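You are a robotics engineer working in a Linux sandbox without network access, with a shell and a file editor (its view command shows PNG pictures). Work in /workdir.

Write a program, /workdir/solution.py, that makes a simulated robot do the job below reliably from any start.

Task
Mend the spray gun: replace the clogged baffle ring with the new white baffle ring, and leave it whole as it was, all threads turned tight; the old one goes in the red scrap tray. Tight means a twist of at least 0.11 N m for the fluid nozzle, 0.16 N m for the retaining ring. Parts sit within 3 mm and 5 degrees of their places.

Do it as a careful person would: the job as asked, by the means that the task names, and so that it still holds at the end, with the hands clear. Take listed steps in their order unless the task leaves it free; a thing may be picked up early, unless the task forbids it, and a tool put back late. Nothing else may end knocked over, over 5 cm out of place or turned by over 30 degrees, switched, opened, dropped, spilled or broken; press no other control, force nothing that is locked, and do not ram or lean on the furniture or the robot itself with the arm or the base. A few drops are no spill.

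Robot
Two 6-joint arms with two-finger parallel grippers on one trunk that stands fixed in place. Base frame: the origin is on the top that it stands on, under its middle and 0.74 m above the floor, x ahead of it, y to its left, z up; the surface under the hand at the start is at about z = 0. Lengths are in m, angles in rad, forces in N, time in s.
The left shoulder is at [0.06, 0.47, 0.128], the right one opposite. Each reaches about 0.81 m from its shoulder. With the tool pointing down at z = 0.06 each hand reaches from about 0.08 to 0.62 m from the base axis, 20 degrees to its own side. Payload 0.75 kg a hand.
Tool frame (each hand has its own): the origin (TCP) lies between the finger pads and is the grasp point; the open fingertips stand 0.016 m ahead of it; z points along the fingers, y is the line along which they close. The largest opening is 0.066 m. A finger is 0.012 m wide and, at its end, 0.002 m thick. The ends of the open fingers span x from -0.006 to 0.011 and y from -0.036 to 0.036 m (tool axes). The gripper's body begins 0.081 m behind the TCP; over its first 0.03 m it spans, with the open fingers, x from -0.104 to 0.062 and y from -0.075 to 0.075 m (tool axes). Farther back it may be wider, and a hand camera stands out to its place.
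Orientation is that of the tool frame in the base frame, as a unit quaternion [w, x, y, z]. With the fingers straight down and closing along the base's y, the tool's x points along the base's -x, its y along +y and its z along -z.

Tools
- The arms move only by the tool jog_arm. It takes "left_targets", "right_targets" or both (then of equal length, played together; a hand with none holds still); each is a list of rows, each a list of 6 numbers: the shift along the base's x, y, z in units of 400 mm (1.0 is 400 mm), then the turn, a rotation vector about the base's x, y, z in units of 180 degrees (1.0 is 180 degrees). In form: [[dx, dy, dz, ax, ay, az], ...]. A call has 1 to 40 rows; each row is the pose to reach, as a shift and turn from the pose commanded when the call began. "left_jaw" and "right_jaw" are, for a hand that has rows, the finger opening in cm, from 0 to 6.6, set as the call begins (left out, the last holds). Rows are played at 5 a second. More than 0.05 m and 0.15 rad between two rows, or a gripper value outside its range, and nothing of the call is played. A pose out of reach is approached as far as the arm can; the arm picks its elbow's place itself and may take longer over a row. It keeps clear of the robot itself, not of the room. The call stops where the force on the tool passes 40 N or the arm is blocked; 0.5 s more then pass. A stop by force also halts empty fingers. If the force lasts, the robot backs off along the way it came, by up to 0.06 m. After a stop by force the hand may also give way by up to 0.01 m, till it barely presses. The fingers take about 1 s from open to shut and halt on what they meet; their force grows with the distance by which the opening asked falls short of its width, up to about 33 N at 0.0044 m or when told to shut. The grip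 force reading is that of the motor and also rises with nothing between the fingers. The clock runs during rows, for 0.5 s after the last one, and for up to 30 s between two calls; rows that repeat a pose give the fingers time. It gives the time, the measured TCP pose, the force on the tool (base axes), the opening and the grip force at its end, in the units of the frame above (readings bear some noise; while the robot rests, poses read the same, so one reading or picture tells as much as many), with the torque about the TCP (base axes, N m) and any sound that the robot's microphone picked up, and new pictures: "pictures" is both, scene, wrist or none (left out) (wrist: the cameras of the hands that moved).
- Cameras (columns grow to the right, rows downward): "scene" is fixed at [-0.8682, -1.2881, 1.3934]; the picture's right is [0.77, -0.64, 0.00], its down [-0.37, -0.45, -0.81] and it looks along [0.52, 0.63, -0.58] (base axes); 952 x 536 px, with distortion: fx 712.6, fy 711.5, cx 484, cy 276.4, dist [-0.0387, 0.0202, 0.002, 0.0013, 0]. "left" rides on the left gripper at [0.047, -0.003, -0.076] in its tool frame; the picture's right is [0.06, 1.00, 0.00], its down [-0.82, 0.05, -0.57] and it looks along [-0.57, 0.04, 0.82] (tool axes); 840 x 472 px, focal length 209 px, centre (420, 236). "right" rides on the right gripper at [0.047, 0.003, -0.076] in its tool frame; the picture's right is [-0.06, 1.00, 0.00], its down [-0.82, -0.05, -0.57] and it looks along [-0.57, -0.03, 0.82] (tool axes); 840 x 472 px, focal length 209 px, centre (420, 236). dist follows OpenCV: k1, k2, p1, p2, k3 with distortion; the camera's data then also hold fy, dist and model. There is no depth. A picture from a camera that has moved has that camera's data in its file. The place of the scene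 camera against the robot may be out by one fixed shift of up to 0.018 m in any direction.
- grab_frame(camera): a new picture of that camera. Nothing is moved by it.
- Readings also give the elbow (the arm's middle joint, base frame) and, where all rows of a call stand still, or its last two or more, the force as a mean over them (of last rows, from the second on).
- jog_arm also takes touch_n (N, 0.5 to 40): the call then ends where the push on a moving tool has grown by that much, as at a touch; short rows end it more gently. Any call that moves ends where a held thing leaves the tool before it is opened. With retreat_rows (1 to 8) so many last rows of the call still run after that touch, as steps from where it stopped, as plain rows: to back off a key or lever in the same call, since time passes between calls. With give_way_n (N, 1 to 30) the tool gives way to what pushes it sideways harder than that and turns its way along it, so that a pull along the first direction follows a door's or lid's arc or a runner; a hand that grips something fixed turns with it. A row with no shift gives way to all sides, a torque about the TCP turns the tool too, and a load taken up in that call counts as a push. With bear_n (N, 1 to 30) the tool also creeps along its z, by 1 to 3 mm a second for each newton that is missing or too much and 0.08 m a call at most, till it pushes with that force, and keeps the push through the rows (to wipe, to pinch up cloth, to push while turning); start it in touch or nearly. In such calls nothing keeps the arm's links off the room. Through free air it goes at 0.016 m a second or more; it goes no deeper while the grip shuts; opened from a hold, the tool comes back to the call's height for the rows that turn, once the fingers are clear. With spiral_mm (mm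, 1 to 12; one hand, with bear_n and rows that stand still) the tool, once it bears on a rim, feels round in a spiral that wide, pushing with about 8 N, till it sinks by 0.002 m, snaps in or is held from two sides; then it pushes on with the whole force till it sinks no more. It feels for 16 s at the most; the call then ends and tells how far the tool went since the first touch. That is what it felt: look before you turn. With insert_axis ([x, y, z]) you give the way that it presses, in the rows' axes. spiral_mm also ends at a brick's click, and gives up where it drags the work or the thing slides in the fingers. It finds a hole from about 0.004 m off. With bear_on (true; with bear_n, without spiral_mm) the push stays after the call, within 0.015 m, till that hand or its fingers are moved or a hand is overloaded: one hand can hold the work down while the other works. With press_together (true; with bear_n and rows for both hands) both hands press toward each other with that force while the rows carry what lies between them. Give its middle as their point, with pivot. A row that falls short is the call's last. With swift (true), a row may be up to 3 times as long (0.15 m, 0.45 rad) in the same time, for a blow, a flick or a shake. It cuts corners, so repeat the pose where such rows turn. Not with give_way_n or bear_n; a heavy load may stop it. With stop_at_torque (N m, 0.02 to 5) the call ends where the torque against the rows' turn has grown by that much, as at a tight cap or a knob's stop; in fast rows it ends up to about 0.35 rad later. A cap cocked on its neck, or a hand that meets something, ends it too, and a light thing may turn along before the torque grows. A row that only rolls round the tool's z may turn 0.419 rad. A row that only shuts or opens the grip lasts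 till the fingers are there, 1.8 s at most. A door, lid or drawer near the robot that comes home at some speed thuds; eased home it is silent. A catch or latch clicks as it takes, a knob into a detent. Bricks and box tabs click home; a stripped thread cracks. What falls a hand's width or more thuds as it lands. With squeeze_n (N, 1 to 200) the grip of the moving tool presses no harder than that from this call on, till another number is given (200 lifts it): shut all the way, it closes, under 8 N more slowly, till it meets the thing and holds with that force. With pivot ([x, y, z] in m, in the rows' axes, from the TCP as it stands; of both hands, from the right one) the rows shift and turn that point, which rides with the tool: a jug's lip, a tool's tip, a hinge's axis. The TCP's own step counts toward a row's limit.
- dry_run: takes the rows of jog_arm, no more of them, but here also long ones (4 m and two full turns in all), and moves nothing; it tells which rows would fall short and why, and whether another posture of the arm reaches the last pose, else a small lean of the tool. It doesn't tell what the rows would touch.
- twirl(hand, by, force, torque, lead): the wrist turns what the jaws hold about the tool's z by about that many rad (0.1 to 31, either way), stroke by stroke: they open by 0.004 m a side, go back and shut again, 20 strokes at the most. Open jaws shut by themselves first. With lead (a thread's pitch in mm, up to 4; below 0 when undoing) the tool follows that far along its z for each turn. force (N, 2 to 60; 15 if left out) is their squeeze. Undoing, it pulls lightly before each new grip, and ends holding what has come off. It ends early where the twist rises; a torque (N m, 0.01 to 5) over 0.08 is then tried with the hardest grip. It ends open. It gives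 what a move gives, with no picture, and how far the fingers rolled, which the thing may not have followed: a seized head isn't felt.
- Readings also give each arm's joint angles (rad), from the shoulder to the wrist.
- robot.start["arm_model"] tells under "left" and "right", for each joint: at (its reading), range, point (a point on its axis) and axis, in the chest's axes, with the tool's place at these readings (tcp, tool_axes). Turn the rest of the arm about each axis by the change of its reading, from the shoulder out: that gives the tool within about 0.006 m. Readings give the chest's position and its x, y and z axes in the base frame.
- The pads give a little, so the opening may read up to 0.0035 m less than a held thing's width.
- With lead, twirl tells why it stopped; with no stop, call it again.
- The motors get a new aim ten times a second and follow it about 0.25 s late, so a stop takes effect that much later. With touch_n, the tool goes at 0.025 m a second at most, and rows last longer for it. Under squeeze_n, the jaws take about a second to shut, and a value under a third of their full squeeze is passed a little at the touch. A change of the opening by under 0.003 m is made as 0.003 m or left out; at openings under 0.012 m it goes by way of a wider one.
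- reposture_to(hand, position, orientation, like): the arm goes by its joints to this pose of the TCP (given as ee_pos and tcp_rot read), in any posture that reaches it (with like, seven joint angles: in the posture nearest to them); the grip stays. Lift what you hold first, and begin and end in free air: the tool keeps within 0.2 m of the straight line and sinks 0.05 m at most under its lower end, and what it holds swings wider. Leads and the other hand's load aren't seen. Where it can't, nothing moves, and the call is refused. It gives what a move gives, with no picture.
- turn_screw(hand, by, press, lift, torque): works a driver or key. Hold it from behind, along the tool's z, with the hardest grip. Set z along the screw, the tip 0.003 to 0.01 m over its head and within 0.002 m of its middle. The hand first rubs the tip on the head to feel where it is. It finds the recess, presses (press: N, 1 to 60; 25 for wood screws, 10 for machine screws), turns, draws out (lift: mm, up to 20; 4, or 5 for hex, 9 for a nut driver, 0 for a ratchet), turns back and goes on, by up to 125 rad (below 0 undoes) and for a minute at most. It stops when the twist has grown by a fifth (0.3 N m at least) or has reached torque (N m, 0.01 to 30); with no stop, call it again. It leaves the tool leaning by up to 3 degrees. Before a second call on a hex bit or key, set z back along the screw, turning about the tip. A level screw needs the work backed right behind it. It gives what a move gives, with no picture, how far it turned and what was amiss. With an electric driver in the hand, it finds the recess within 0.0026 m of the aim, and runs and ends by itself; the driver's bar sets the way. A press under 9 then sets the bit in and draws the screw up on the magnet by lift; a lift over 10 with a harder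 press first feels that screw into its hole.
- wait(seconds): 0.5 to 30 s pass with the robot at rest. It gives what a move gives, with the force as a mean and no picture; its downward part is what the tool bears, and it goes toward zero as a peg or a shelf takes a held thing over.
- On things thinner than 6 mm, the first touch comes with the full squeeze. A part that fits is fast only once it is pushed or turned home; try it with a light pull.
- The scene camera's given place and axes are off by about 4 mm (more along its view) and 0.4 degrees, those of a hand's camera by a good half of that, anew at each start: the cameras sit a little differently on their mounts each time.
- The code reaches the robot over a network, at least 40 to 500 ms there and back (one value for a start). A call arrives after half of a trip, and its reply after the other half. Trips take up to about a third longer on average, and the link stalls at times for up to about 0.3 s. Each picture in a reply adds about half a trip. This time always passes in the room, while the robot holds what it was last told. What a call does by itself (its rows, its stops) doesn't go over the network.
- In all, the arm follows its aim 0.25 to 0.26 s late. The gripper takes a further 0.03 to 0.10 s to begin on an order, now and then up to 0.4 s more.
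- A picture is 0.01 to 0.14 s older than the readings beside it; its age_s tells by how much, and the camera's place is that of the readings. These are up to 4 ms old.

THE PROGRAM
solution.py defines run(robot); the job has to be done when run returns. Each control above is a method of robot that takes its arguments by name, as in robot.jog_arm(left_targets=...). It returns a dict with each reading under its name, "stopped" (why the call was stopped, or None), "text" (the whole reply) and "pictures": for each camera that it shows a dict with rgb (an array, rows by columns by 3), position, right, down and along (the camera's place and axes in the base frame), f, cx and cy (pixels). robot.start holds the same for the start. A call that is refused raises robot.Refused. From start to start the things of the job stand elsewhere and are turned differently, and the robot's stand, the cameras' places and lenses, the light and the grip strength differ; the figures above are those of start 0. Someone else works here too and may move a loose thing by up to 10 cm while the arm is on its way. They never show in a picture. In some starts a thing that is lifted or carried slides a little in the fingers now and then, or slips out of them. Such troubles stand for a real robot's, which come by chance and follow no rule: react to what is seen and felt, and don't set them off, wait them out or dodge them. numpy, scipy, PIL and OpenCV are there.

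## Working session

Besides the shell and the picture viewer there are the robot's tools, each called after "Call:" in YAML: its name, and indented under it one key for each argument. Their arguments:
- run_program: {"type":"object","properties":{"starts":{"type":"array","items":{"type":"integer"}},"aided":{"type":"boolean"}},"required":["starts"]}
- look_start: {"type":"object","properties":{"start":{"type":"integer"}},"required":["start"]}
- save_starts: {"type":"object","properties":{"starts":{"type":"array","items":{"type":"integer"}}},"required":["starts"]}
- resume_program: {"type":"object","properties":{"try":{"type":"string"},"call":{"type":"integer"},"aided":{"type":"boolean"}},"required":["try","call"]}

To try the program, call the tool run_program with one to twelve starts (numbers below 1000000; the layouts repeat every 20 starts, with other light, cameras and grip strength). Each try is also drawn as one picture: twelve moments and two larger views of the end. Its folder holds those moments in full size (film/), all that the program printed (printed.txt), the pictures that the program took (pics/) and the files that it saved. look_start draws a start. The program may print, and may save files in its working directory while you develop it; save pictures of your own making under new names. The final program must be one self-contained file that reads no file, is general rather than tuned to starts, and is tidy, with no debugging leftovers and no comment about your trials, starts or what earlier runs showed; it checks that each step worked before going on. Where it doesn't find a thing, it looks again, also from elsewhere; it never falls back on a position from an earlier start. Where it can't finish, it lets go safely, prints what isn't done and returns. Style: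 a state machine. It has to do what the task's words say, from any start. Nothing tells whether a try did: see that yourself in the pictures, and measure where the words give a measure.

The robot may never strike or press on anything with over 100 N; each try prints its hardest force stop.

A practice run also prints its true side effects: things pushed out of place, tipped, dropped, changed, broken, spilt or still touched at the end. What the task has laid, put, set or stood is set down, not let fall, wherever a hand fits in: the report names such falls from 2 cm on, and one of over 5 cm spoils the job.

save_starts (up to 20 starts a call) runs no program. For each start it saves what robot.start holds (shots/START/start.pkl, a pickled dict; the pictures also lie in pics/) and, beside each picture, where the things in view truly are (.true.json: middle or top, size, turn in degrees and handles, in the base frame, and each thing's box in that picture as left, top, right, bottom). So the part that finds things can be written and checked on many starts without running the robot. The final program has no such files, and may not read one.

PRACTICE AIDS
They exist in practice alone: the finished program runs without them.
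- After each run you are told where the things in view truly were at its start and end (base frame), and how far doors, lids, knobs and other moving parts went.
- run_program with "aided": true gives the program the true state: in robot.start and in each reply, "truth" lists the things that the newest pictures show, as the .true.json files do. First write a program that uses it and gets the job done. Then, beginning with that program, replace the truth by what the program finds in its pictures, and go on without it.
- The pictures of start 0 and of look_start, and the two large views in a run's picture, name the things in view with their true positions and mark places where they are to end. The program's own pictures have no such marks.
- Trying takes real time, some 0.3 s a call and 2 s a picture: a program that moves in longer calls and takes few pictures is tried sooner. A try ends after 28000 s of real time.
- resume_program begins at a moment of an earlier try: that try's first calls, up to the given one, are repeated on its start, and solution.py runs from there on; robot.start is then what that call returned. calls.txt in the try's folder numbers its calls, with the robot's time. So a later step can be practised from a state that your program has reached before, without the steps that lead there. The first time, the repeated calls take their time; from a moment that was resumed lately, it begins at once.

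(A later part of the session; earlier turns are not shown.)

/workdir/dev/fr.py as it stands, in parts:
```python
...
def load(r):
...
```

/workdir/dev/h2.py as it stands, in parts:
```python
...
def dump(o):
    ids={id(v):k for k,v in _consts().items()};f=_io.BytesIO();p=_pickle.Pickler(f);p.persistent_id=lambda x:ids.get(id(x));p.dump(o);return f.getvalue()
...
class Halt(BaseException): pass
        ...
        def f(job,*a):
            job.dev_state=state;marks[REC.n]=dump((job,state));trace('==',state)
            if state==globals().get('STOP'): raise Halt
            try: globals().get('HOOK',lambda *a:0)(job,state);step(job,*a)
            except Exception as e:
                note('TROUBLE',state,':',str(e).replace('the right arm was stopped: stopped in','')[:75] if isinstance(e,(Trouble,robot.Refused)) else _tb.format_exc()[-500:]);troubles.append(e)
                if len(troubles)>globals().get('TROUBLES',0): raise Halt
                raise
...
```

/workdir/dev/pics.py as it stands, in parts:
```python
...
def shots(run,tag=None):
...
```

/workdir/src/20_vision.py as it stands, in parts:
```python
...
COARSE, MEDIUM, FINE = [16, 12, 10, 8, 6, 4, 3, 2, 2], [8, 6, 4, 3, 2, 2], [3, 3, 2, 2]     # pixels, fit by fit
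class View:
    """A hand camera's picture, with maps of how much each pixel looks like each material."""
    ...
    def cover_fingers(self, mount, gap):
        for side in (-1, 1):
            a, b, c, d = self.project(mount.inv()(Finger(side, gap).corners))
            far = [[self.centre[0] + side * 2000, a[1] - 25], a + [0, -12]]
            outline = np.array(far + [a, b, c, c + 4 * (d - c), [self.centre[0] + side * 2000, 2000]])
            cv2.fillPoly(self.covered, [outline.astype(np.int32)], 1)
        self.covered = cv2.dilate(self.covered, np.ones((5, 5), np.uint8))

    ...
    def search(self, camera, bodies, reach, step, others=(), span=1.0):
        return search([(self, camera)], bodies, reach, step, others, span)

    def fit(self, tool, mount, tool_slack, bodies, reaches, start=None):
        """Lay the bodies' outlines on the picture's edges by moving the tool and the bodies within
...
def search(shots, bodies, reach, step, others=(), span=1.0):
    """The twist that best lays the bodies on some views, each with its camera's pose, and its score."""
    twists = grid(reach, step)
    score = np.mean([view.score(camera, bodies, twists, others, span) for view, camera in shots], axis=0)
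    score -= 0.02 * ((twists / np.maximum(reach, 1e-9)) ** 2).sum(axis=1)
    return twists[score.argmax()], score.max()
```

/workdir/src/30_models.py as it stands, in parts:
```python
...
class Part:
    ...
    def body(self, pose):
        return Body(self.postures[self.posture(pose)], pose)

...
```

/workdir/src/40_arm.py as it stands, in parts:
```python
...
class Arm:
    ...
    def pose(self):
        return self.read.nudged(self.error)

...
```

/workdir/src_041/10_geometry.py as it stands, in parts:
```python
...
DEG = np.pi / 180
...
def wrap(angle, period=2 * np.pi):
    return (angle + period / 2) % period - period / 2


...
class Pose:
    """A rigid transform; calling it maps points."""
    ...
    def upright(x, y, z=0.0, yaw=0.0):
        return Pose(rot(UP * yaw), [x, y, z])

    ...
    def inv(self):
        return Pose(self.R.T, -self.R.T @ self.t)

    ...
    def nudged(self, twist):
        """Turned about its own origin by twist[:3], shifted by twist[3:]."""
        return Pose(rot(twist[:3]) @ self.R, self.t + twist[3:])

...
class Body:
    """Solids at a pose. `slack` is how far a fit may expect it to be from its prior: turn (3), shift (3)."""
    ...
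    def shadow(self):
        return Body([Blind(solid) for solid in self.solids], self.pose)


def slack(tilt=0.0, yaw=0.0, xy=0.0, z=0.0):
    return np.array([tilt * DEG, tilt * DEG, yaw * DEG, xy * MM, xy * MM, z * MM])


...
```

```bash
cd /workdir && cat dev/h2.py dev/sub.py dev/dr.py dev/pics.py dev/t13.py dev/t14.py
```

```text
# ---- dev harness
import pickle as _pickle, io as _io, sys as _sys, traceback as _tb, time as _time
np.set_printoptions(precision=1,suppress=True,linewidth=220)
U=np.r_[[DEG]*3,[MM]*3]
class Recorder:
    def __init__(s, robot, n0=0):
        s._r = robot; s.Refused = robot.Refused; s.start = robot.start; s.log = []; s.n = n0; s.truth={}; s.pic=None
        s._keep('start', {}, robot.start)
    def _keep(s, name, kw, rep):
        d = {k: v for k, v in rep.items() if k not in('pictures','text')}
        d['pictures'] = {c: {k: v for k, v in p.items() if k != 'rgb'} for c, p in (rep.get('pictures') or {}).items()}
        for c, p in (rep.get('pictures') or {}).items():
            d['pictures'][c]['sum'] = int(np.asarray(p['rgb'])[::7, ::7].sum()); s.pic=d
        d['call'] = name; d['args'] = kw; d['n'] = s.n
        for t in rep.get('truth') or []:
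            if 'centre' in t:
                old=s.truth.get(t['name']);t['n']=s.n
                if old and JOB and 'tilt' in t:
                    part=next((p for p in JOB.places if _TN.get(p.name,p.name)==t['name']),None);w=JOB.places.get(part);t['w']=id(w)
                    if not isinstance(w,Hand) and old.get('w',id(w))==id(w) and (np.linalg.norm(np.subtract(old['centre'],t['centre']))>.005 or abs(t['tilt']-old['tilt'])>12): note('MOVED',t['name'],np.subtract(t['centre'],old['centre'])*1000,'tilt',t['tilt'])
                    if isinstance(w,Hand) and w.held and name=='grab_frame' and np.linalg.norm((w.pose@w.held.pose)([0,0,part.height/2])-t['centre'])>.03: note('SLIPPED',t['name'],t['centre'],'tilt',t['tilt'])
                s.truth[t['name']]=t
        if rep.get('sound') and 'none' not in str(rep['sound']).lower(): note('SOUND',rep['sound'])
        s.log.append(d)
    def __getattr__(s, name):
        f = getattr(s._r, name)
        def g(**kw):
            rep = f(**kw); s.n += 1; s._keep(name, kw, rep); return rep
        return g
REC=JOB=None;TRACE=[];NOTES=[]
def trace(*a): TRACE.append(f'{REC.n if REC else 0:4d} '+' '.join(map(str,a)))
def note(*a): trace(*a);NOTES.append(TRACE[-1])
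def _consts():
    c={k:v for k,v in globals().items() if isinstance(v,(Part,Station,type)) and getattr(v,'__module__',None)==Pose.__module__}
    c.update({k+'.%d'%round(t/DEG):s for k,v in list(c.items()) if isinstance(v,Part) for t,s in v.postures.items() if t})
    c.update({k+'.s':v.solids for k,v in list(c.items()) if isinstance(v,(Part,Station))});c['REC']=REC;return c
def dump(o):
    ids={id(v):k for k,v in _consts().items()};f=_io.BytesIO();p=_pickle.Pickler(f);p.persistent_id=lambda x:ids.get(id(x));p.dump(o);return f.getvalue()
def undump(b):
    u=_pickle.Unpickler(_io.BytesIO(b));u.persistent_load=_consts().__getitem__;o=u.load()
    for h in o[0].hands:
        if not hasattr(h,'signs'):
            s=np.sign(h.axes[0,2]);h.signs=S=np.array([s,1,1,s,1,s]);h.rest=h.rest*S;h.axes=h.axes*S[:,None];h.joints=h.joints*S;h.aim=h.aim*S;h.sag=h.sag*S
            h.corrections={k:(e,g*S) for k,(e,g) in h.corrections.items()}
        h.take(REC.start) if hasattr(REC,'start') and 'right_joint angles' in REC.start else 0
        for k,v in dict(slid=False,part=None,mounts=[]).items(): h.__dict__.setdefault(k,v)
    o[0].__dict__.setdefault('leaflet',np.zeros((0,2)));o[0].__dict__.setdefault('sure',{GUN,BOARD})
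    return o
_TN={'air cap':'brass air cap'}
def _name(b): 
    return next((k for k,v in globals().items() if isinstance(v,(Part,Station)) and (v.solids is b.solids or any(s is b.solids for s in getattr(v,'postures',{}).values()))),'NECK' if b.solids in (NECK,POST) else None)
def _truth(part):
    t=REC.truth.get(_TN.get(part.name,part.name))
    return f" true {np.array(t['centre'][:2])*1000} z{t['foot_top_z'][0]*1000:.0f} y{t['yaw']:.0f} t{t['tilt']}" if t and t['n']==REC.n else ''
_fit=View.fit
def _fit2(self,tool,mount,ts,bodies,reaches,start=None):
    out=_fit(self,tool,mount,ts,bodies,reaches,start);Workshop.last=[(_name(b),b.pose.R,b.pose.t,b.support,b.edges) for b in bodies if _name(b)];return out
View.fit=_fit2
def _record(job,hand,tag,extra=''):
    held=next((p for p,w in job.places.items() if w is hand),None);st=hand.station;B=job.bodies
    d=REC.pic;W=hand.pose;M=hand.mount
    cn={id(v):k for k,v in _consts().items()}
    d.update(shape=bool(hand.held and hand.held.solids is held.shape),tag=tag,state=job.dev_state,fit=(W.R,W.t,M.R,M.t),gap=hand.gap,bodies=[(cn[id(k)],b.pose.R,b.pose.t) for k,b in B.items() if k is st or job.places.get(k) is st],held=hand.held and (cn[id(held)],hand.held.pose.R,hand.held.pose.t))
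    s=f'{hand.side[0]} {tag} {extra}'
    if st in B:
        rel=B[st].pose.inv()@W;s+=f' rel{rel.t/MM} h{W.yaw/DEG:.0f} '+' '.join(f'{n[:3]}{a:.0f}/{b:.0f}' for n,_,_,a,b in Workshop.last if b)
        if hand.held:
            p=rel@hand.held.pose;s+=f' | held{p.t/MM} tl{p.R[:2,2]/DEG} in{hand.held.pose.t/MM} {hand.held.support:.0f}/{hand.held.edges:.0f}'+(f' y{wrap(p.yaw,np.pi)/DEG:.1f}' if held is CAP else '')+_truth(held)
    trace(s)
_look=Workshop.look
def _look2(self,hand,focus=None,reaches=MEDIUM):
    ok='FAIL'
    try: ok=bool(_look(self,hand,focus,reaches));return ok
    finally:
        _record(self,hand,'look%d'%reaches[0],ok if focus or ok=='FAIL' else '')
        if focus:
            REC.pic['focus']=_name(self.bodies[focus])
            p=self.bodies[hand.station].pose.inv()@self.bodies[focus].pose;TRACE[-1]+=f' | {focus.name.split()[-1]}{p.t/MM}'+(f' y{wrap(p.yaw,focus.period)/DEG:.1f}' if focus.period else '')+_truth(focus)
Workshop.look=_look2
_sight=Workshop.sight
def _sight2(self,hand,station):
    if station is BENCH: return _sight(self,hand,station)
    ok=_sight(self,hand,station);b=self.bodies.get(station);Workshop.last=[]
    _record(self,hand,'sight',f'{station.name} {ok} {b and b.pose.t[:2]/MM} {b and round(b.pose.yaw/DEG)} err{hand.error/U}');return ok
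Workshop.sight=_sight2
_spot=Workshop.spot
def _spot2(self,hand,part,near=False):
    ok=_spot(self,hand,part,near);P=self.bodies[part].pose;_record(self,hand,'spot',f'{part.name} {ok} {self.middle(part)/MM} t{P.tilt/DEG:.0f} a{np.arctan2(P.R[1,2],P.R[0,2])/DEG:.0f}'+_truth(part));return ok
Workshop.spot=_spot2
_grip=Job.grip
def _grip2(self,hand,part,sq):
    try: _grip(self,hand,part,sq)
    finally: trace('grip',part.name,'%.1f'%(hand.gap/MM))
Job.grip=_grip2
_stir=Arm.stir
def _stir2(self,t,r): trace('stir',r/MM);_stir(self,t,r)
Arm.stir=_stir2
_eff=Arm.effort
def _eff2(self):
    e=_eff(self)
    if ' eff' not in TRACE[-1]: trace('eff')
    TRACE[-1]+=' %.0f'%(e*100);return e
Arm.effort=_eff2
_perched=Workshop.perched
def _perched2(self,hand,part,share):
    t0=_time.process_time();ok=_perched(self,hand,part,share);b=self.bodies[part];P=b.pose
    note('perched',part.name,ok,f'{b.support:.0f}/{b.edges:.0f} {P([0,0,part.height/2])/MM} t{P.tilt/DEG:.0f} a{np.arctan2(P.R[1,2],P.R[0,2])/DEG:.0f}',_truth(part),'%.0fs'%(_time.process_time()-t0));return ok
Workshop.perched=_perched2
class Halt(BaseException): pass
def run(robot):
    global REC,JOB,print
    st=globals().get('STATE');marks={}
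    REC=Recorder(robot,st[0] if st else 0)
    if st:
        job,state=undump(st[1])
        for h in job.hands: h.bearing=h.error;h.adrift=False
    else: job,state=Job(REC),'find the things'
    JOB=job;troubles=[];t0=_time.process_time();_print=print;print=lambda *a:(trace if a[0].startswith('Setback') else note)(*a)
    def wrapped(state,step):
        def f(job,*a):
            job.dev_state=state;marks[REC.n]=dump((job,state));trace('==',state)
            if state==globals().get('STOP'): raise Halt
            try: globals().get('HOOK',lambda *a:0)(job,state);step(job,*a)
            except Exception as e:
                note('TROUBLE',state,':',str(e).replace('the right arm was stopped: stopped in','')[:75] if isinstance(e,(Trouble,robot.Refused)) else _tb.format_exc()[-500:]);troubles.append(e)
                if len(troubles)>globals().get('TROUBLES',0): raise Halt
                raise
        return f
    for k,v in STATES.items(): STATES[k]=(wrapped(k,v[0]),*v[1:])
    try: work(job,state)
    except Halt: pass
    except Exception: note(_tb.format_exc()[-900:])
    finally:
        _pickle.dump(REC.log,open('log.pkl','wb'));_pickle.dump(marks,open('marks.pkl','wb'));open('trace.txt','w').write('\n'.join(TRACE)+'\n')
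        _print('\n'.join(x[:130] if 'File' not in x else x for x in (NOTES[-2:] if globals().get('DROP') else NOTES[:3]+NOTES[3:][-3:])));_print('END',job.dev_state,REC.n,'cpu %.0f'%(_time.process_time()-t0))
_follow=Arm.follow
def _follow2(self,path,learn=0.25):
    q0=self.joints.copy();s0=self.sag.copy();_follow(self,path,learn)
    REC.log[-1]['follow']=dict(q0=q0,q=self.joints.copy(),path=np.array(path),sag=s0,learn=learn,state=JOB.dev_state,station=self.station and self.station.name,side=self.side,held=bool(self.held))
Arm.follow=_follow2
# deliberate drops, to exercise the recovery
DROPS={};_follow3=Arm.follow;_hold=Hand.hold
def _hold2(self,part,pose):
    _hold(self,part,pose);p=globals().get('DROP',0);self.drop=None
    if 'rng' not in DROPS: DROPS['rng']=np.random.default_rng(int(abs(JOB.bodies[GUN].pose.t[0])*1e9))
    if p and JOB.dev_state not in DROPS:
        DROPS[JOB.dev_state]=1;r=DROPS['rng']
        if r.random()<p: self.drop=r.uniform(.025,.09) if self.station is GUN and r.random()<.5 else r.uniform(.08,.42 if self.station is BOARD else .25)
Hand.hold=_hold2
def _follow4(self,path,learn=0.25):
    if self.held and getattr(self,'drop',None):
        P=np.array([self.read.t]+[self.forward(q)[0].t for q in path]);s=np.cumsum(np.linalg.norm(np.diff(P,axis=0),axis=1))
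        if s[-1]>self.drop:
            i=int(np.searchsorted(s,self.drop));self.drop=None
            if i>1: _follow3(self,path[:i-1],learn)
            self.play([q+self.sag for q in path[max(i-1,0):i+2]],jaw=self.part.width+8*MM);self.jaws(0)
            note('DROP',self.part.name,self.pose.t/MM);self.aim,self.command,self.adrift=self.joints,self.read,True
            raise Trouble('dropped')
        self.drop-=s[-1]
    _follow3(self,path,learn)
Arm.follow=_follow4
def sub(p,*pairs):
    p='/workdir/'+p;s=open(p).read()
    for a,b in pairs:
        if isinstance(a,tuple):
            i=s.index(a[0]);j=s.index(a[1],i) if a[1] else len(s);s=s[:i]+b+s[j:]
        else:
            assert a in s,a
            s=s.replace(a,b)
    open(p,'w').write(s)
# dr.py RUN... : drops, slips and troubles, in short
import sys,glob,re
for r in sorted(sum([glob.glob(f'/workdir/runs/{p}*/trace.txt') for p in sys.argv[1:]],[])):
    print('#',r.split('/')[-2]);sp=[]
    for l in open(r):
        l=re.sub(r'\s+',' ',l).replace('[ ','[')
        if ' spot ' in l: sp.append('T' if ' True ' in l else '.');last=l
        elif re.search('DROP|TROUBLE|perched|Not done|mended|SLIPPED',l) and 'dropped' not in l:
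            if sp: print('     spots',''.join(sp),re.sub(r' rel.*','',last)[:110]);sp=[]
            print(' ',l[:170])
import sys;sys.path.insert(0,'/workdir/dev')
from tools import *
from PIL import Image
def shots(run,tag=None):
    L=pickle.load(open(f'/workdir/{run}/log.pkl','rb'));F={}
    for f in sorted(glob.glob(f'/workdir/{run}/pics/*.png')):
        im=np.array(Image.open(f).convert('RGB'));F[int(im[::7,::7].sum())]=(f,im)
    out=[]
    last={}
    for d in L:
        if 'right_joint angles' in d: last={k:v for k,v in d.items() if k[:5] in('right','left_')}
        else: d.update(last)
        if d['call']=='grab_frame' and (tag is None or any(d.get('tag','').strip().startswith(t) for t in tag.split(','))):
            (c,p),=d['pictures'].items()
            if p['sum'] in F: p=dict(p,rgb=F[p['sum']][1],file=F[p['sum']][0]);out.append((d,p))
    return out
if __name__=='__main__':
    S=shots(sys.argv[1],sys.argv[2] if sys.argv[2]!='-' else None);S=eval('S['+sys.argv[3]+']');crop=eval(sys.argv[4]);k=float(sys.argv[5])
    mont([p['rgb'] for d,p in S],'/workdir/v/a.png',crop=crop,k=k,cols=int(1800//((crop[2]-crop[0])*k)),labels=[f"{d['n']} {d.get('tag')}" for d,p in S])
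import sys;sys.path.insert(0,'/workdir/dev')
from pics import *
load('10','20','30')
from multiprocessing import Pool
body=[(9.3,0),(9.3,13.2)];tip=[(1.8,22),(1.8,27.8)]
M={'0':(0,NOZZLE.postures[0]),
'90old':(90,NOZZLE.postures[90*DEG]),
'90odd':(90,[Turned('odd',[(7,0),(7,13.2),(1.8,22.5)],tip)]),
'90full':(90,[Turned('metal',body+[(1.8,22.5)],tip)]),
'90both':(90,[Turned('odd',[(7,0),(7,13.2),(1.8,22.5)],tip),Drum(4.8,(1,0),'metal','bore',20)]),
'119':(119,NOZZLE.figure)}
def work(x):
    r,d,p,t=x;v=View(p);Mo=Pose(*d['fit'][2:]);v.cover_fingers(Mo,d['gap']);cam=Pose(*d['fit'][:2])@Mo;c=np.array(t['centre'])
    T=min((0,90,119),key=lambda a:abs(a-t['tilt']));z=8*MM if c[2]>{0:.018,90:.013,119:.0115}[T] else 0
    u=v.project(cam.inv()(c))
    if cam.inv()(c)[2]<.03 or (u<30).any() or (u>v.size-30).any() or v.covered[int(u[1]),int(u[0])] or np.linalg.norm((c-(cam.t+d['fit'][1])/2)[:2])>.12: return
    for n,R,tt in d['bodies']:
        if n in('CAP','RING','NEW_BAFFLE'): v.paint(cam.inv()(Pose(R,tt)(eval(n).hull)),edge=5)
    out={}
    for name,(tilt,sol) in M.items():
        G=[]
        for yaw in np.arange(0,360,30)*DEG if tilt else [0]:
            b=Body(sol,NOZZLE.resting(rot(UP*yaw)@rot([tilt*DEG,0,0]),np.r_[c[:2],z]));tw,s=v.search(cam,[b],slack(xy=16),slack(xy=2),span=1.5);G.append((s,b.pose.nudged(tw)))
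        F=[]
        for s,pose in sorted(G,key=lambda g:-g[0])[:3]:
            b=Body(sol,pose);turn=20*bool(tilt);tw,s=v.search(cam,[b],slack(0,turn,4),slack(1,5,.8));b.pose,b.slack=pose.nudged(tw),slack(0,turn/4,3,3);v.fit(cam,Pose(),slack(),[b],FINE)
            P=b.pose;rings=[v.sample(v.material('odd'),v.project(cam.inv()(P(UP*z_*MM)+circle(24)*r_*MM))[None]).mean() for z_,r_ in((21,2),(13,10),(13,16))]
            F.append((b.support,b.edges,np.arctan2(P.R[1,2],P.R[0,2])/DEG,s,P(NOZZLE.middle),rings))
        out[name]=F
    return dict(run=r,n=d['n'],T=T,c=c,out=out,tag=d['tag'],z=z,dist=cam.inv()(c)[2])
X=[]
for r in '046_start2010 037_start3 039_start13 046_start2002 038_start0 039_start14'.split():
    T={}
    for d,p in shots('runs/'+r):
        T.update({t['name']:dict(t,n=d['n']) for t in d.get('truth') or [] if 'centre' in t});t=T.get('fluid nozzle')
        if 'fit' in d and t and t['n']==d['n'] and t['centre'][2]<.025 and not d['held'] and (d['tag']=='spot' or d.get('focus')=='NOZZLE'): X.append(('runs/'+r,d,p,t))
R=[x for x in Pool(2).map(work,X) if x];pickle.dump(R,open('v/noz.pkl','wb'))
for T in (0,90,119):
    S=[x for x in R if x['T']==T];print('true',T,len(S))
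    for k in M:
        b=np.array([max(x['out'][k],key=lambda f:f[0]-.25*f[1])[:2] for x in S]);print('  ',k,'support',np.percentile(b[:,0],[5,25,50,75,95]),'edges',np.median(b[:,1]))
    print('   rings',np.percentile([x['out']['0'][0][5] for x in S],[10,50,90],axis=0).T.round(2).tolist())
import pickle,numpy as np,collections
R=pickle.load(open('/workdir/v/noz.pkl','rb'))
ramp=lambda x,a,b:np.clip((x-a)/(b-a),0,1);w=lambda a:(a+180)%360-180
best=lambda x,k,s=.25:max(x['out'][k],key=lambda f:f[0]-s*f[1])
G=collections.defaultdict(list)
for x in R:
    if x['T']: G[(x['run'],x['T'],*(x['c'][:2]*250).round())].append(x)
for k in ('90old','90odd','90full','119'):
    E=[]
    for g,S in G.items():
        if (g[1]==90)==(k[:2]=='90') and len(S)>2:
            A=np.array([best(x,k)[2] for x in S]);m=A[np.argmax([(abs(w(A-a))<15).sum() for a in A])];E+=list(abs(w(A-m)))
    print(k,len(E),'az err',np.percentile(E,[50,75,90]).round(),'>25:',(np.array(E)>25).sum())
for k9 in ('90old','90full','90odd'):
  for s in (.25,.35):
    for bonus,b9 in ((0,0),(16,0),(16,-2),(16,4)):
        C=np.zeros((3,3),int)
        for x in R:
            f=max(x['out']['0'],key=lambda f:f[0]-s*f[1]+bonus*ramp(f[5][0],.25,.55)*ramp(-f[5][1],-.22,-.1))
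            m0=f[0]-s*f[1]+bonus*(ramp(f[5][0],.25,.55)*ramp(-f[5][1],-.22,-.1)-.4)
            a,b=best(x,k9,s),best(x,'119',s);C[(0,90,119).index(x['T']),np.argmax([m0,a[0]-s*a[1]+b9,b[0]-s*b[1]])]+=1
        print(k9,s,bonus,b9,C.tolist(),C.sum()-C.trace())
```

```bash
cd /workdir && sed -n 160,195p src/50_shop.py; cat dev/tools.py | head -80; cat dev/t9.py; cat dev/ov2.py; cat dev/tr.sh
```

```text
                tool = head[0].pose @ head[0].pose.nudged(twist).inv() @ tool
        return tool

    def aim_at(self, view, camera, part, others, fine):
        """Give a part its slack, and bring its outline close to where the picture shows it."""
        body = self.bodies[part]
        turn = bool(part.period or part.on_side(body.pose)) * (6 if fine else 21)
        if self.places[part] is GUN:
            body.pose = body.prior = Pose.upright(*self.on_gun(body.pose.t[2]).t, body.pose.yaw)
            body.slack = slack(0.5, turn, 0.2, 0.7 if fine else 2)
            reach = slack(0, turn, 0.5, 1.5 if fine else 6)
        else:
            body.slack = slack(0, turn, 3, 0.3)
            reach = slack(0, turn, 2 if fine else 10, 0)
        twist, _ = view.search(camera, [body], reach, slack(1, 3, 0.5, 0.5), others)
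        body.pose = body.pose.nudged(twist)

    @staticmethod
    def vouch(view, camera, part, body):
        """The shiny nozzle mirrors the board, which makes its edges faint: there its grey cone counts too."""
        if part is NOZZLE and not part.posture(body.pose) and body.pose.t[2] < 0.05:
            body.support += 10 * view.island(camera, body.pose(UP * 21 * MM))

    def watch(self, hand, part, reaches=MEDIUM):
        """Look, and insist on seeing the part."""
        if not self.look(hand, part, reaches) and not self.look(hand, part, COARSE):
            if self.places[part] is not GUN:
                self.places[part] = None
            raise Trouble(f'the {part.name} is not where it was')

    def spot(self, hand, part, near=False):
        """Search the bench under the camera for a part, or just near to where it was, and note how it lies."""
        view, camera, guesses, fits = hand.view(), hand.camera, {tilt: [] for tilt in part.postures}, []
        scenery = [self.bodies[GUN].shadow()]
        self.cover_known(view, camera, part)
        centre = self.middle(part) if near else (camera.t + hand.pose.t) / 2
import sys,pickle,json,glob,os
sys.path.insert(0,'/workdir/dev')
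from mont import mont
import numpy as np
np.set_printoptions(precision=1,suppress=True,linewidth=200)
def load(*names):
    src=''.join(open(f).read() for f in sorted(glob.glob('/workdir/src/*.py')) if not names or os.path.basename(f)[:2] in names)
    g=sys._getframe(1).f_globals
    exec(compile(src,'solution','exec'),g)
def draw(view,camera,bodies,crop=(200,0,650,300),k=3,reach=2):
    import cv2
    im=cv2.resize(view.rgb,None,fx=k,fy=k,interpolation=cv2.INTER_CUBIC)
    for body,colour,points,uv,n in view.outlines(camera,bodies):
        off,w=view.find_edges(uv,n,colour,reach)
        for i in range(len(uv)):
            a=(uv[i]+.5)*k-.5;t=np.array([-n[i,1],n[i,0]])*3
            cv2.line(im,tuple(((a-t)*16).astype(int)),tuple(((a+t)*16).astype(int)),(255,0,255) if w[i]>.2 else (255,255,0),1,cv2.LINE_AA,4)
            if w[i]>.2: cv2.circle(im,tuple(((a+off[i]*n[i]*k)*16).astype(int)),18,(0,255,0),-1,cv2.LINE_AA,4)
    return im[crop[1]*k:crop[3]*k,crop[0]*k:crop[2]*k]
def truth(s):
    things={}
    for c in ['scene','left','right']:
        for x in json.load(open(f'/workdir/shots/{s}/pics/000_{c}.true.json'))['things']:
            if 'size' in x: things[x['name']]=x
    return things
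# t9.py RUN mark 'PART,PART' n... : offline spot test
import sys;sys.path.insert(0,'/workdir/dev')
from pics import *
import time
G=globals()
for f in sorted(glob.glob('/workdir/src/[1-6]*'))+['/workdir/dev/h2.py']: exec(open(f).read(),G)
run_=glob.glob(f'/workdir/runs/{sys.argv[1]}*')[0][9:]
S=[(d,p) for d,p in shots(run_) if 'fit' in d]
class Fake:
    n=0;truth={};pic={}
    def grab_frame(s,camera): return {'pictures':{camera:s.p}}
REC=Fake()
marks=pickle.load(open(f'/workdir/{run_}/marks.pkl','rb'))
job,_=undump(marks[max(k for k in marks if k<=int(sys.argv[2]))])
job.bodies[BENCH]=Body([],Pose())
def restore(d):
    side=list(d['pictures'])[0];h=getattr(job,side);h.robot=REC;h.take(d)
    h.error=h.bearing=Pose(*d['fit'][:2]).twist_from(h.read);h.mount=Pose(*d['fit'][2:]);h.held=None;h.station=BENCH
    if 0: pass
    return h
_f=View.fit;FITS=[]
def f2(self,*x,**k):
    r=_f(self,*x,**k);b=x[3][0];FITS.append(b);return r
View.fit=f2
ims=[];lab=[];T={}
for d,p in S:
    T.update({t['name']:dict(t,n=d['n']) for t in d.get('truth') or [] if 'centre' in t})
    if d['n'] in map(int,sys.argv[4:]):
        REC.n=d['n'];REC.p=p;REC.pic={};REC.truth=T
        h=restore(d);e=h.error.copy();job.sight(h,BENCH)
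        for name in sys.argv[3].split(','):
            part=eval(name)
            for q in (CAP,NOZZLE,NEW_BAFFLE,RING):
                t=T.get(_TN.get(q.name,q.name));c=np.array(t['centre']);job.note(q,BENCH if q is not part else None,q.resting(rot(UP*(t['yaw']+90)*DEG)@rot([0,t['tilt']*DEG,0]),np.r_[c[:2],job.support(c)[1]]))
            FITS.clear();t0=time.process_time();ok=job.spot(h,part);t=T[_TN.get(part.name,part.name)];c=np.array(t['centre'])
            def show(b): return f'{np.linalg.norm((b.pose(part.middle)-c)[:2])/MM:.0f}mm t{b.pose.tilt/DEG:.0f} {b.support:.0f}/{b.edges:.0f}'
            F=sorted(FITS,key=lambda b:0.4*b.edges-b.support);near=[b for b in F if np.linalg.norm((b.pose(part.middle)-c)[:2])<.015];far=[b for b in F if b not in near]
            off=np.linalg.norm((c-(h.camera.t+h.pose.t)/2)[:2])
            P=job.bodies[part].pose
            print(d['n'],f'z{h.pose.t[2]/MM:.0f} off{off/MM:.0f}',name,ok,f'{np.linalg.norm((job.middle(part)-c)[:2])/MM:.0f} a{np.arctan2(P.R[1,2],P.R[0,2])/DEG:.0f}' if ok else '','| near',[show(b) for b in near[:2]],'far',[show(b) for b in far[:1]],'%.0fs'%(time.process_time()-t0))
            if ok:
                v=h.view();u=v.project(h.camera.inv()(job.middle(part))).astype(int);u=np.clip(u,50,[790,422]);ims.append(draw(v,h.camera,[job.bodies[part]],crop=(u[0]-50,u[1]-50,u[0]+50,u[1]+50),k=3));lab.append(f"{d['n']} {name}")
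if ims: mont(ims,'/workdir/v/a.png',cols=6,labels=lab)
import sys;sys.path.insert(0,'/workdir/dev')
from pics import *
load('10','20','30')
# ov2.py RUN n0 n1 [crop] [k]
run=glob.glob(f'/workdir/runs/{sys.argv[1]}*')[0][9:];ns=eval(sys.argv[2])
crop=eval(sys.argv[3]) if len(sys.argv)>3 else (200,0,640,280);k=int(sys.argv[4]) if len(sys.argv)>4 else 2
ims=[];lab=[]
for d,p in shots(run):
    if d['n'] not in ns: continue
    v=View(p)
    if 'fit' in d and len(sys.argv)<6:
        W=Pose(*d['fit'][:2]);M=Pose(*d['fit'][2:]);v.cover_fingers(M,d['gap'])
        B=[eval(n).body(Pose(R,t)) if isinstance(eval(n),Part) else Body(eval(n).solids,Pose(R,t)) for n,R,t in d['bodies']]
        B+=[Body(NECK if len(d['bodies'])==1 else POST,Pose(R,t)) for n,R,t in d['bodies'] if n=='GUN']
        if d['held']: B.append(Body(eval(d["held"][0]).shape if d.get('shape') else eval(d['held'][0]).solids,W@Pose(*d['held'][1:])))
        ims.append(draw(v,W@M,B,crop=crop,k=k))
    else: ims.append(draw(v,Pose(),[],crop=crop,k=k))
    lab.append(f"{d['n']} {d.get('tag')}")
mont(ims,'/workdir/v/a.png',cols=max(1,1800//((crop[2]-crop[0])*k)),labels=lab)
#!/bin/bash
# tr.sh RUN n0 n1 [width]
awk -v a=$2 -v b=$3 '$1>=a && $1<=b' /workdir/runs/$1*/trace.txt | sed 's/  */ /g;s/\[ /[/g' | grep -v Setback | cut -c1-${4:-200}
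```

```bash
cd /workdir && python3 dev/dr.py 046 | cut -c1-200 | head -150
```

```text
# 046_start2000
   240 DROP fluid nozzle [257.5 -72.2 241.1] 
   664 DROP air cap [247.9 -198.2 238.5] 
     spots TT  683 r spot air cap True [251.3 -257.6 24. ] t0 a0 true [255. -264.] z8 y178 t0
   765 DROP retaining ring [237.9 -128. 240.7] 
   789 perched retaining ring False 0/61 [257.3 -77.2 177.3] t115 a-45 true [231. -259.] z8 y85 t180 12s 
     spots TT  798 r spot retaining ring True [225.6 -248. 22. ] t180 a-90 true [231. -259.] z8 y85 t180
   827 TROUBLE fit the ring : the parts board is not where it was 
   841 TROUBLE fit the ring : the parts board is not where it was 
   853 TROUBLE fit the ring : the parts board is not where it was 
   866 TROUBLE fit the ring : the parts board is not where it was 
   878 TROUBLE fit the ring : the parts board is not where it was 
   891 TROUBLE fit the ring : the parts board is not where it was 
   927 Not done: fit the ring, align the cap, tighten the ring, check the cap, check the tray, clear the hands 
# 046_start2002
   148 DROP air cap [217.9 -232.9 241.6] 
     spots TT  167 r spot air cap True [203.4 -160.7 24. ] t0 a0 true [204. -169.] z8 y-140 t0
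   385 DROP fluid nozzle [228.7 -216.7 241.5] 
     spots TT  404 r spot fluid nozzle True [242.9 -240.3 16. ] t0 a0 true [242. -248.] z8 y1 t0
   760 DROP retaining ring [250.4 -351.7 148.4] 
     spots TT  780 r spot retaining ring True [247.9 -349.5 18. ] t0 a0 true [246. -353.] z8 y-180 t0
  1058 TROUBLE check the cap : the air cap has turned along with the ring 
  1129 TROUBLE align the cap : the air cap does not stay straight 
  1216 The spray gun is mended. 
# 046_start2005
   672 DROP air cap [301.7 -274.6 162.8] 
     spots TT  692 r spot air cap True [303. -274.6 24. ] t0 a0 true [303. -277.] z8 y174 t0
  1052 The spray gun is mended. 
# 046_start2007
   907 TROUBLE tighten the ring : the right hand does not get around the retaining ring 
  1071 The spray gun is mended. 
# 046_start2008
   151 DROP air cap [221.7 -133.3 240.2] 
   268 DROP fluid nozzle [237. -224. 242.3] 
     spots ..TTTT  308 r spot fluid nozzle True [228.9 -208.5 16. ] t0 a0 true [236. -208.] z23 y-145 t0
   376 DROP white baffle ring [232.9 -194. 237.6] 
     spots TT  395 r spot white baffle ring True [229.1 -199.1 18.7] t0 a0 true [235. -205.] z14 y-80 t0
   487 TROUBLE fit the nozzle : row 7 (right hand): the held thing left the tool; the commanded pose is no 
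     spots TT  507 r spot fluid nozzle True [281.6 -181.5 8. ] t0 a0
   546 SLIPPED fluid nozzle [0.226, -0.065, 0.172] tilt 0 
   552 SLIPPED fluid nozzle [0.226, -0.065, 0.172] tilt 0 
   554 SLIPPED fluid nozzle [0.226, -0.065, 0.172] tilt 0 
   554 TROUBLE fit the nozzle : the parts board is not to be seen 
   566 SLIPPED fluid nozzle [0.226, -0.065, 0.172] tilt 0 
   572 SLIPPED fluid nozzle [0.226, -0.065, 0.172] tilt 0 
   574 TROUBLE fit the nozzle : the parts board is not to be seen 
   586 SLIPPED fluid nozzle [0.226, -0.065, 0.172] tilt 0 
   592 SLIPPED fluid nozzle [0.226, -0.065, 0.172] tilt 0 
   594 TROUBLE fit the nozzle : the parts board is not to be seen 
   606 SLIPPED fluid nozzle [0.226, -0.065, 0.172] tilt 0 
   612 SLIPPED fluid nozzle [0.226, -0.065, 0.172] tilt 0 
   614 TROUBLE fit the nozzle : the parts board is not to be seen 
   626 SLIPPED fluid nozzle [0.226, -0.065, 0.172] tilt 0 
   632 SLIPPED fluid nozzle [0.226, -0.065, 0.172] tilt 0 
   634 TROUBLE fit the nozzle : the parts board is not to be seen 
   646 SLIPPED fluid nozzle [0.226, -0.065, 0.172] tilt 0 
   652 SLIPPED fluid nozzle [0.226, -0.065, 0.172] tilt 0 
   653 TROUBLE fit the nozzle : row 14 (right hand): the held thing left the tool; the commanded pose is n 
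   659 Not done: fit the nozzle, tighten the nozzle, fit the cap, fit the ring, align the cap, tighten the ring, check the cap, check the tray, clear the hands 
# 046_start2010
   135 DROP air cap [235. -144.6 240.5] 
   248 DROP fluid nozzle [231.2 -225.7 239. ] 
     spots TTTT..T...TTT....T...........  410 l spot fluid nozzle False [232.5 -228.5 227.8] t1 a-28 true [143. -181.] z-2 y-15 t90
   425 perched fluid nozzle True 61/100 [235.7 -145.1 161.3] t34 a-90 true [143. -181.] z-2 y-15 t90 7s 
   448 TROUBLE take off the nozzle : the fingers did not shut on the fluid nozzle 
   467 perched fluid nozzle False 33/52 [242.6 -147.7 159.3] t55 a11 true [143. -181.] z-2 y-15 t90 7s 
     spots TTTTTTT  641 r spot fluid nozzle True [206.6 -330.9 16. ] t0 a0 true [203. -335.] z-2 y-95 t120
   669 DROP clogged baffle ring [234.7 -124.1 232.1] 
   743 DROP white baffle ring [250.1 -162. 239.9] 
   763 perched white baffle ring True 37/43 [239.1 -144.7 151.7] t34 a106 true [233. -205.] z-1 y-91 t15 8s 
   786 TROUBLE fit the new baffle : the fingers did not shut on the white baffle ring 
   806 perched white baffle ring False 49/78 [243.4 -148.9 145.7] t140 a120 true [233. -205.] z-1 y-91 t15 9s 
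     spots TT  815 r spot white baffle ring True [234. -190.1 4.2] t0 a0 true [233. -205.] z-1 y-91 t15
   822 TROUBLE fit the new baffle : the white baffle ring is not where it was 
     spots TT  841 r spot white baffle ring True [233.3 -201.1 4.2] t0 a0 true [233. -205.] z-1 y-91 t15
   849 TROUBLE fit the new baffle : the white baffle ring is not where it was 
     spots TT  868 r spot white baffle ring True [233.1 -201.2 4.2] t0 a0 true [233. -205.] z-1 y-91 t15
   876 TROUBLE fit the new baffle : the white baffle ring is not where it was 
     spots TT  895 r spot white baffle ring True [232.8 -201.4 4.2] t0 a0 true [233. -205.] z-1 y-91 t15
   903 TROUBLE fit the new baffle : the white baffle ring is not where it was 
     spots TT  922 r spot white baffle ring True [232.6 -200.9 4.2] t0 a0 true [233. -205.] z-1 y-91 t15
   932 TROUBLE fit the new baffle : the white baffle ring is not where it was 
   938 Not done: fit the new baffle, align the new baffle, fit the nozzle, tighten the nozzle, fit the cap, fit the ring, align the cap, tighten the ring, check the cap, ch
# 046_start2016
   101 DROP retaining ring [298.5 -151.3 240.1] 
     spots TTT  160 r spot retaining ring True [289.2 -335.8 31.4] t90 a-34 true [290. -333.] z1 y58 t90
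   179 TROUBLE take off the ring : the retaining ring is not where it was 
     spots TTT  234 r spot retaining ring True [290.2 -340.7 18. ] t0 a0 true [288. -338.] z8 y-6 t0
   259 DROP air cap [306.2 -133.7 240.2] 
     spots TT  278 r spot air cap True [394.3 -38.1 14.7] t96 a-168 true [393. -36.] z-3 y13 t96
   278 TROUBLE take off the cap : there is no way to take the air cap 
   283 TROUBLE take off the cap : there is no way to take the air cap 
   287 TROUBLE take off the cap : there is no way to take the air cap 
   291 TROUBLE take off the cap : there is no way to take the air cap 
   295 TROUBLE take off the cap : there is no way to take the air cap 
   299 TROUBLE take off the cap : there is no way to take the air cap 
   304 Not done: take off the cap, unscrew the nozzle, take off the nozzle, scrap the old baffle, fit the new baffle, align the new baffle, fit the nozzle, tighten the nozz
# 046_start2019
   183 DROP air cap [249.4 -81.1 243. ] 
   378 DROP white baffle ring [272.5 -75.6 242.1] 
   398 perched white baffle ring True 58/76 [246.5 -81.4 145.7] t165 a-39 true [292. -134.] z0 y107 t180 8s 
   424 TROUBLE fit the new baffle : the fingers did not shut on the white baffle ring 
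   444 perched white baffle ring True 62/71 [246.9 -81.5 148.7] t165 a-47 true [292. -134.] z0 y107 t180 9s 
   467 TROUBLE fit the new baffle : the fingers did not shut on the white baffle ring 
   487 perched white baffle ring True 52/72 [246.2 -77.1 148.9] t28 a-140 true [292. -134.] z0 y107 t180 9s 
   504 TROUBLE fit the new baffle : the fingers did not shut on the white baffle ring 
   524 perched white baffle ring True 61/74 [246.4 -81. 145.7] t165 a13 true [292. -134.] z0 y107 t180 8s 
   546 TROUBLE fit the new baffle : the fingers did not shut on the white baffle ring 
   566 perched white baffle ring True 60/78 [247.3 -81.4 143.7] t165 a167 true [292. -134.] z0 y107 t180 8s 
   587 TROUBLE fit the new baffle : row 1 (right hand): the held thing left the tool; the commanded pose is no 
   608 perched white baffle ring True 55/80 [246.9 -79.8 147.7] t165 a13 true [292. -134.] z0 y107 t180 9s 
   624 TROUBLE fit the new baffle : row 1 (right hand): the held thing left the tool; the commanded pose is no 
   631 Not done: fit the new baffle, align the new baffle, fit the nozzle, tighten the nozzle, fit the cap, fit the ring, align the cap, tighten the ring, check the cap, ch
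```

```bash
cd /workdir && cat > dev/t15.py <<'EOF'
# offline: cap yaw sweep
import sys;sys.path.insert(0,'/workdir/dev')
from pics import *
load('10','20','30')
from multiprocessing import Pool
def work(x):
    r,d,p,t,gy=x;v=View(p);Mo=Pose(*d['fit'][2:]);v.cover_fingers(Mo,d['gap']);cam=Pose(*d['fit'][:2])@Mo
    B={n:(eval(n).body(Pose(R,tt)) if isinstance(eval(n),Part) else Body(eval(n).solids,Pose(R,tt))) for n,R,tt in d['bodies']}
    if 'CAP' not in B or B['CAP'].pose.tilt>.3: return
    cap=B.pop('CAP');others=list(B.values()) if 'GUN' in B else [b.shadow() for b in B.values()]
    out=[]
    for turn in np.arange(0,180,30)*DEG:
        b=Body(cap.solids,cap.pose@Pose.upright(0,0,0,turn))
        tw,s=v.search(cam,[b],slack(0,15,.5,0),slack(1,3,.5,.5),others);b.pose=b.pose.nudged(tw)
        b.slack=slack(0,4,.5,.5);v.fit(cam,Pose(),slack(),[b]+others,FINE)
        out.append((s,b.support,b.edges,wrap(b.pose.yaw-t['yaw']*DEG,np.pi)/DEG))
    return dict(run=r,n=d['n'],out=np.array(out),where='ring' if 'RING' in B and 'GUN' in B else 'gun' if 'GUN' in B else 'board',tag=d['tag'],dist=cam.inv()(cap.pose.t)[2])
X=[]
for r in sys.argv[1:]:
  for r in glob.glob(f'/workdir/runs/{r}*'):
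    T={};r=r[9:]
    for d,p in shots(r):
        T.update({t['name']:dict(t,n=d['n']) for t in d.get('truth') or [] if 'centre' in t});t=T.get('brass air cap')
        if 'fit' in d and t and t['n']==d['n'] and not d['held'] and d.get('focus')=='CAP' and d['tag']!='look3': X.append((r,d,p,t,0))
R=[x for x in Pool(2).map(work,X) if x];pickle.dump(R,open('v/cap.pkl','wb'));print(len(R))
EOF
time python3 dev/t15.py 046 043 && python3 - <<'EOF'
import pickle,numpy as np
np.set_printoptions(precision=2,suppress=True,linewidth=200)
R=pickle.load(open('/workdir/v/cap.pkl','rb'))
for w in ('ring','gun','board'):
    S=[x for x in R if x['where']==w];M=[];M2=[]
    for x in S:
        o=x['out'];right=abs(o[:,3])<12
        if not right.any(): print('none right',x['run'],x['n'],o[:,3]);continue
        wrong=abs(o[:,3])>20
        m=o[right,0].max()-o[wrong,0].max();f=o[:,1]-.4*o[:,2];m2=f[right].max()-f[wrong].max();M.append(m);M2.append(m2)
        if m<0.02 or m2<2: print(w,x['run'],x['n'],x['tag'],'%.0f'%(x['dist']*1000),'%.2f %.1f'%(m,m2),o[right][0])
    print(w,len(S),'margin',np.percentile(M,[0,5,25,50]),np.percentile(M2,[0,5,25,50]))
EOF
```

```text
207
ring 38 margin [0.11 0.14 0.19 0.22] [14.27 17.85 25.43 29.08]
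gun runs/046_start2000 127 look8 124 0.01 -0.9 [  0.06  22.58 104.     0.68]
gun runs/043_start1013 155 look16 144 0.18 2.0 [  0.59  89.94 103.    -3.67]
gun 99 margin [0.01 0.11 0.17 0.19] [-0.89  7.3  15.14 21.99]
board 70 margin [0.07 0.13 0.18 0.21] [ 8.43 17.47 22.02 27.21]
real	1m21.783s
user	1m34.302s
sys	0m3.043s
```

```bash
cd /workdir && dev/tr.sh 046_start2000 798 845 220
```

```text
 798 r spot retaining ring True [225.6 -248. 22. ] t180 a-90 true [231. -259.] z8 y85 t180 rel[221.6 -248.8 99.3] h135 RIN6/74
 801 r sight parts board True [260.6 -276.5] -106 err[-3.3 -0.2 -0. 0. 0. -2.3] rel[-20.3 -35. 199.1] h46 
 804 r look16 True rel[-23.9 -40.7 89.8] h46 BOA68/68 RIN82/96 | ring[-13.7 -40.1 32. ] true [231. -259.] z8 y85 t180
 807 r look8 True rel[-21.8 -36.2 48.2] h45 BOA66/66 RIN64/96 | ring[-13.5 -40.1 31.8] true [231. -259.] z8 y85 t180
 809 r look8 True rel[-22.2 -35.5 37.2] h45 BOA60/61 RIN61/96 | ring[-13.7 -40. 31.8] true [231. -259.] z8 y85 t180
 813 r look8 True rel[-21.2 -36.2 25.7] h45 BOA50/50 RIN53/96 | ring[-13.7 -40.1 31.8] true [231. -259.] z8 y85 t180
 817 grip retaining ring 45.1
 823 r sight parts board True [263. -277.4] -106 err[-3. 0.7 0. 0. 0. -1.2] rel[82. -5.9 196.2] h-46 | held[76.5 -15.4 194.1] tl[17.6 28.5] in[11. 0.1 2.2] 68/78 true [235. -357.] z155 y1 t144
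 825 r look16 rel[81.9 4.2 107.9] h-45 BOA42/46 | held[76.8 -5. 104.1] tl[19.9 36.2] in[11. 0.1 1.9] 59/78 true [245. -360.] z64 y7 t133
 827 r look8 FAIL rel[81.2 -2.7 58.3] h-45 BOA8/34 | held[78.1 -8.2 48.9] tl[27.7 49.5] in[11.1 -0. 2.2] 61/79 true [251. -358.] z19 y37 t97
 827 TROUBLE fit the ring : the parts board is not where it was
 833 == fit the cap
 833 == fit the ring
 835 r sight parts board True [262.3 -277.1] -106 err[-3.1 0.8 -0. 0. 0. -1.4] rel[80.5 -2.7 201.2] h-45 | held[75.1 -12.2 198.9] tl[17.2 30.8] in[11. 0.1 2.1] 65/78 true [238. -356.] z160 y3 t142
 837 r look16 rel[83.2 4.5 108.2] h-45 BOA39/44 | held[78.2 -4.6 104.3] tl[19.9 36.5] in[11. 0.1 1.9] 59/78 true [245. -362.] z64 y7 t133
 841 r look8 FAIL rel[80. -3.3 58.5] h-46 BOA8/34 | held[77. -8.7 49.1] tl[27.9 49.4] in[11. 0. 2.2] 62/79 true [251. -357.] z20 y37 t97
 841 TROUBLE fit the ring : the parts board is not where it was
```

```bash
cd /workdir && python3 dev/ov2.py 046_start2000 '[825,827]' '(0,0,840,472)' 1
```

```text
(no output)
```

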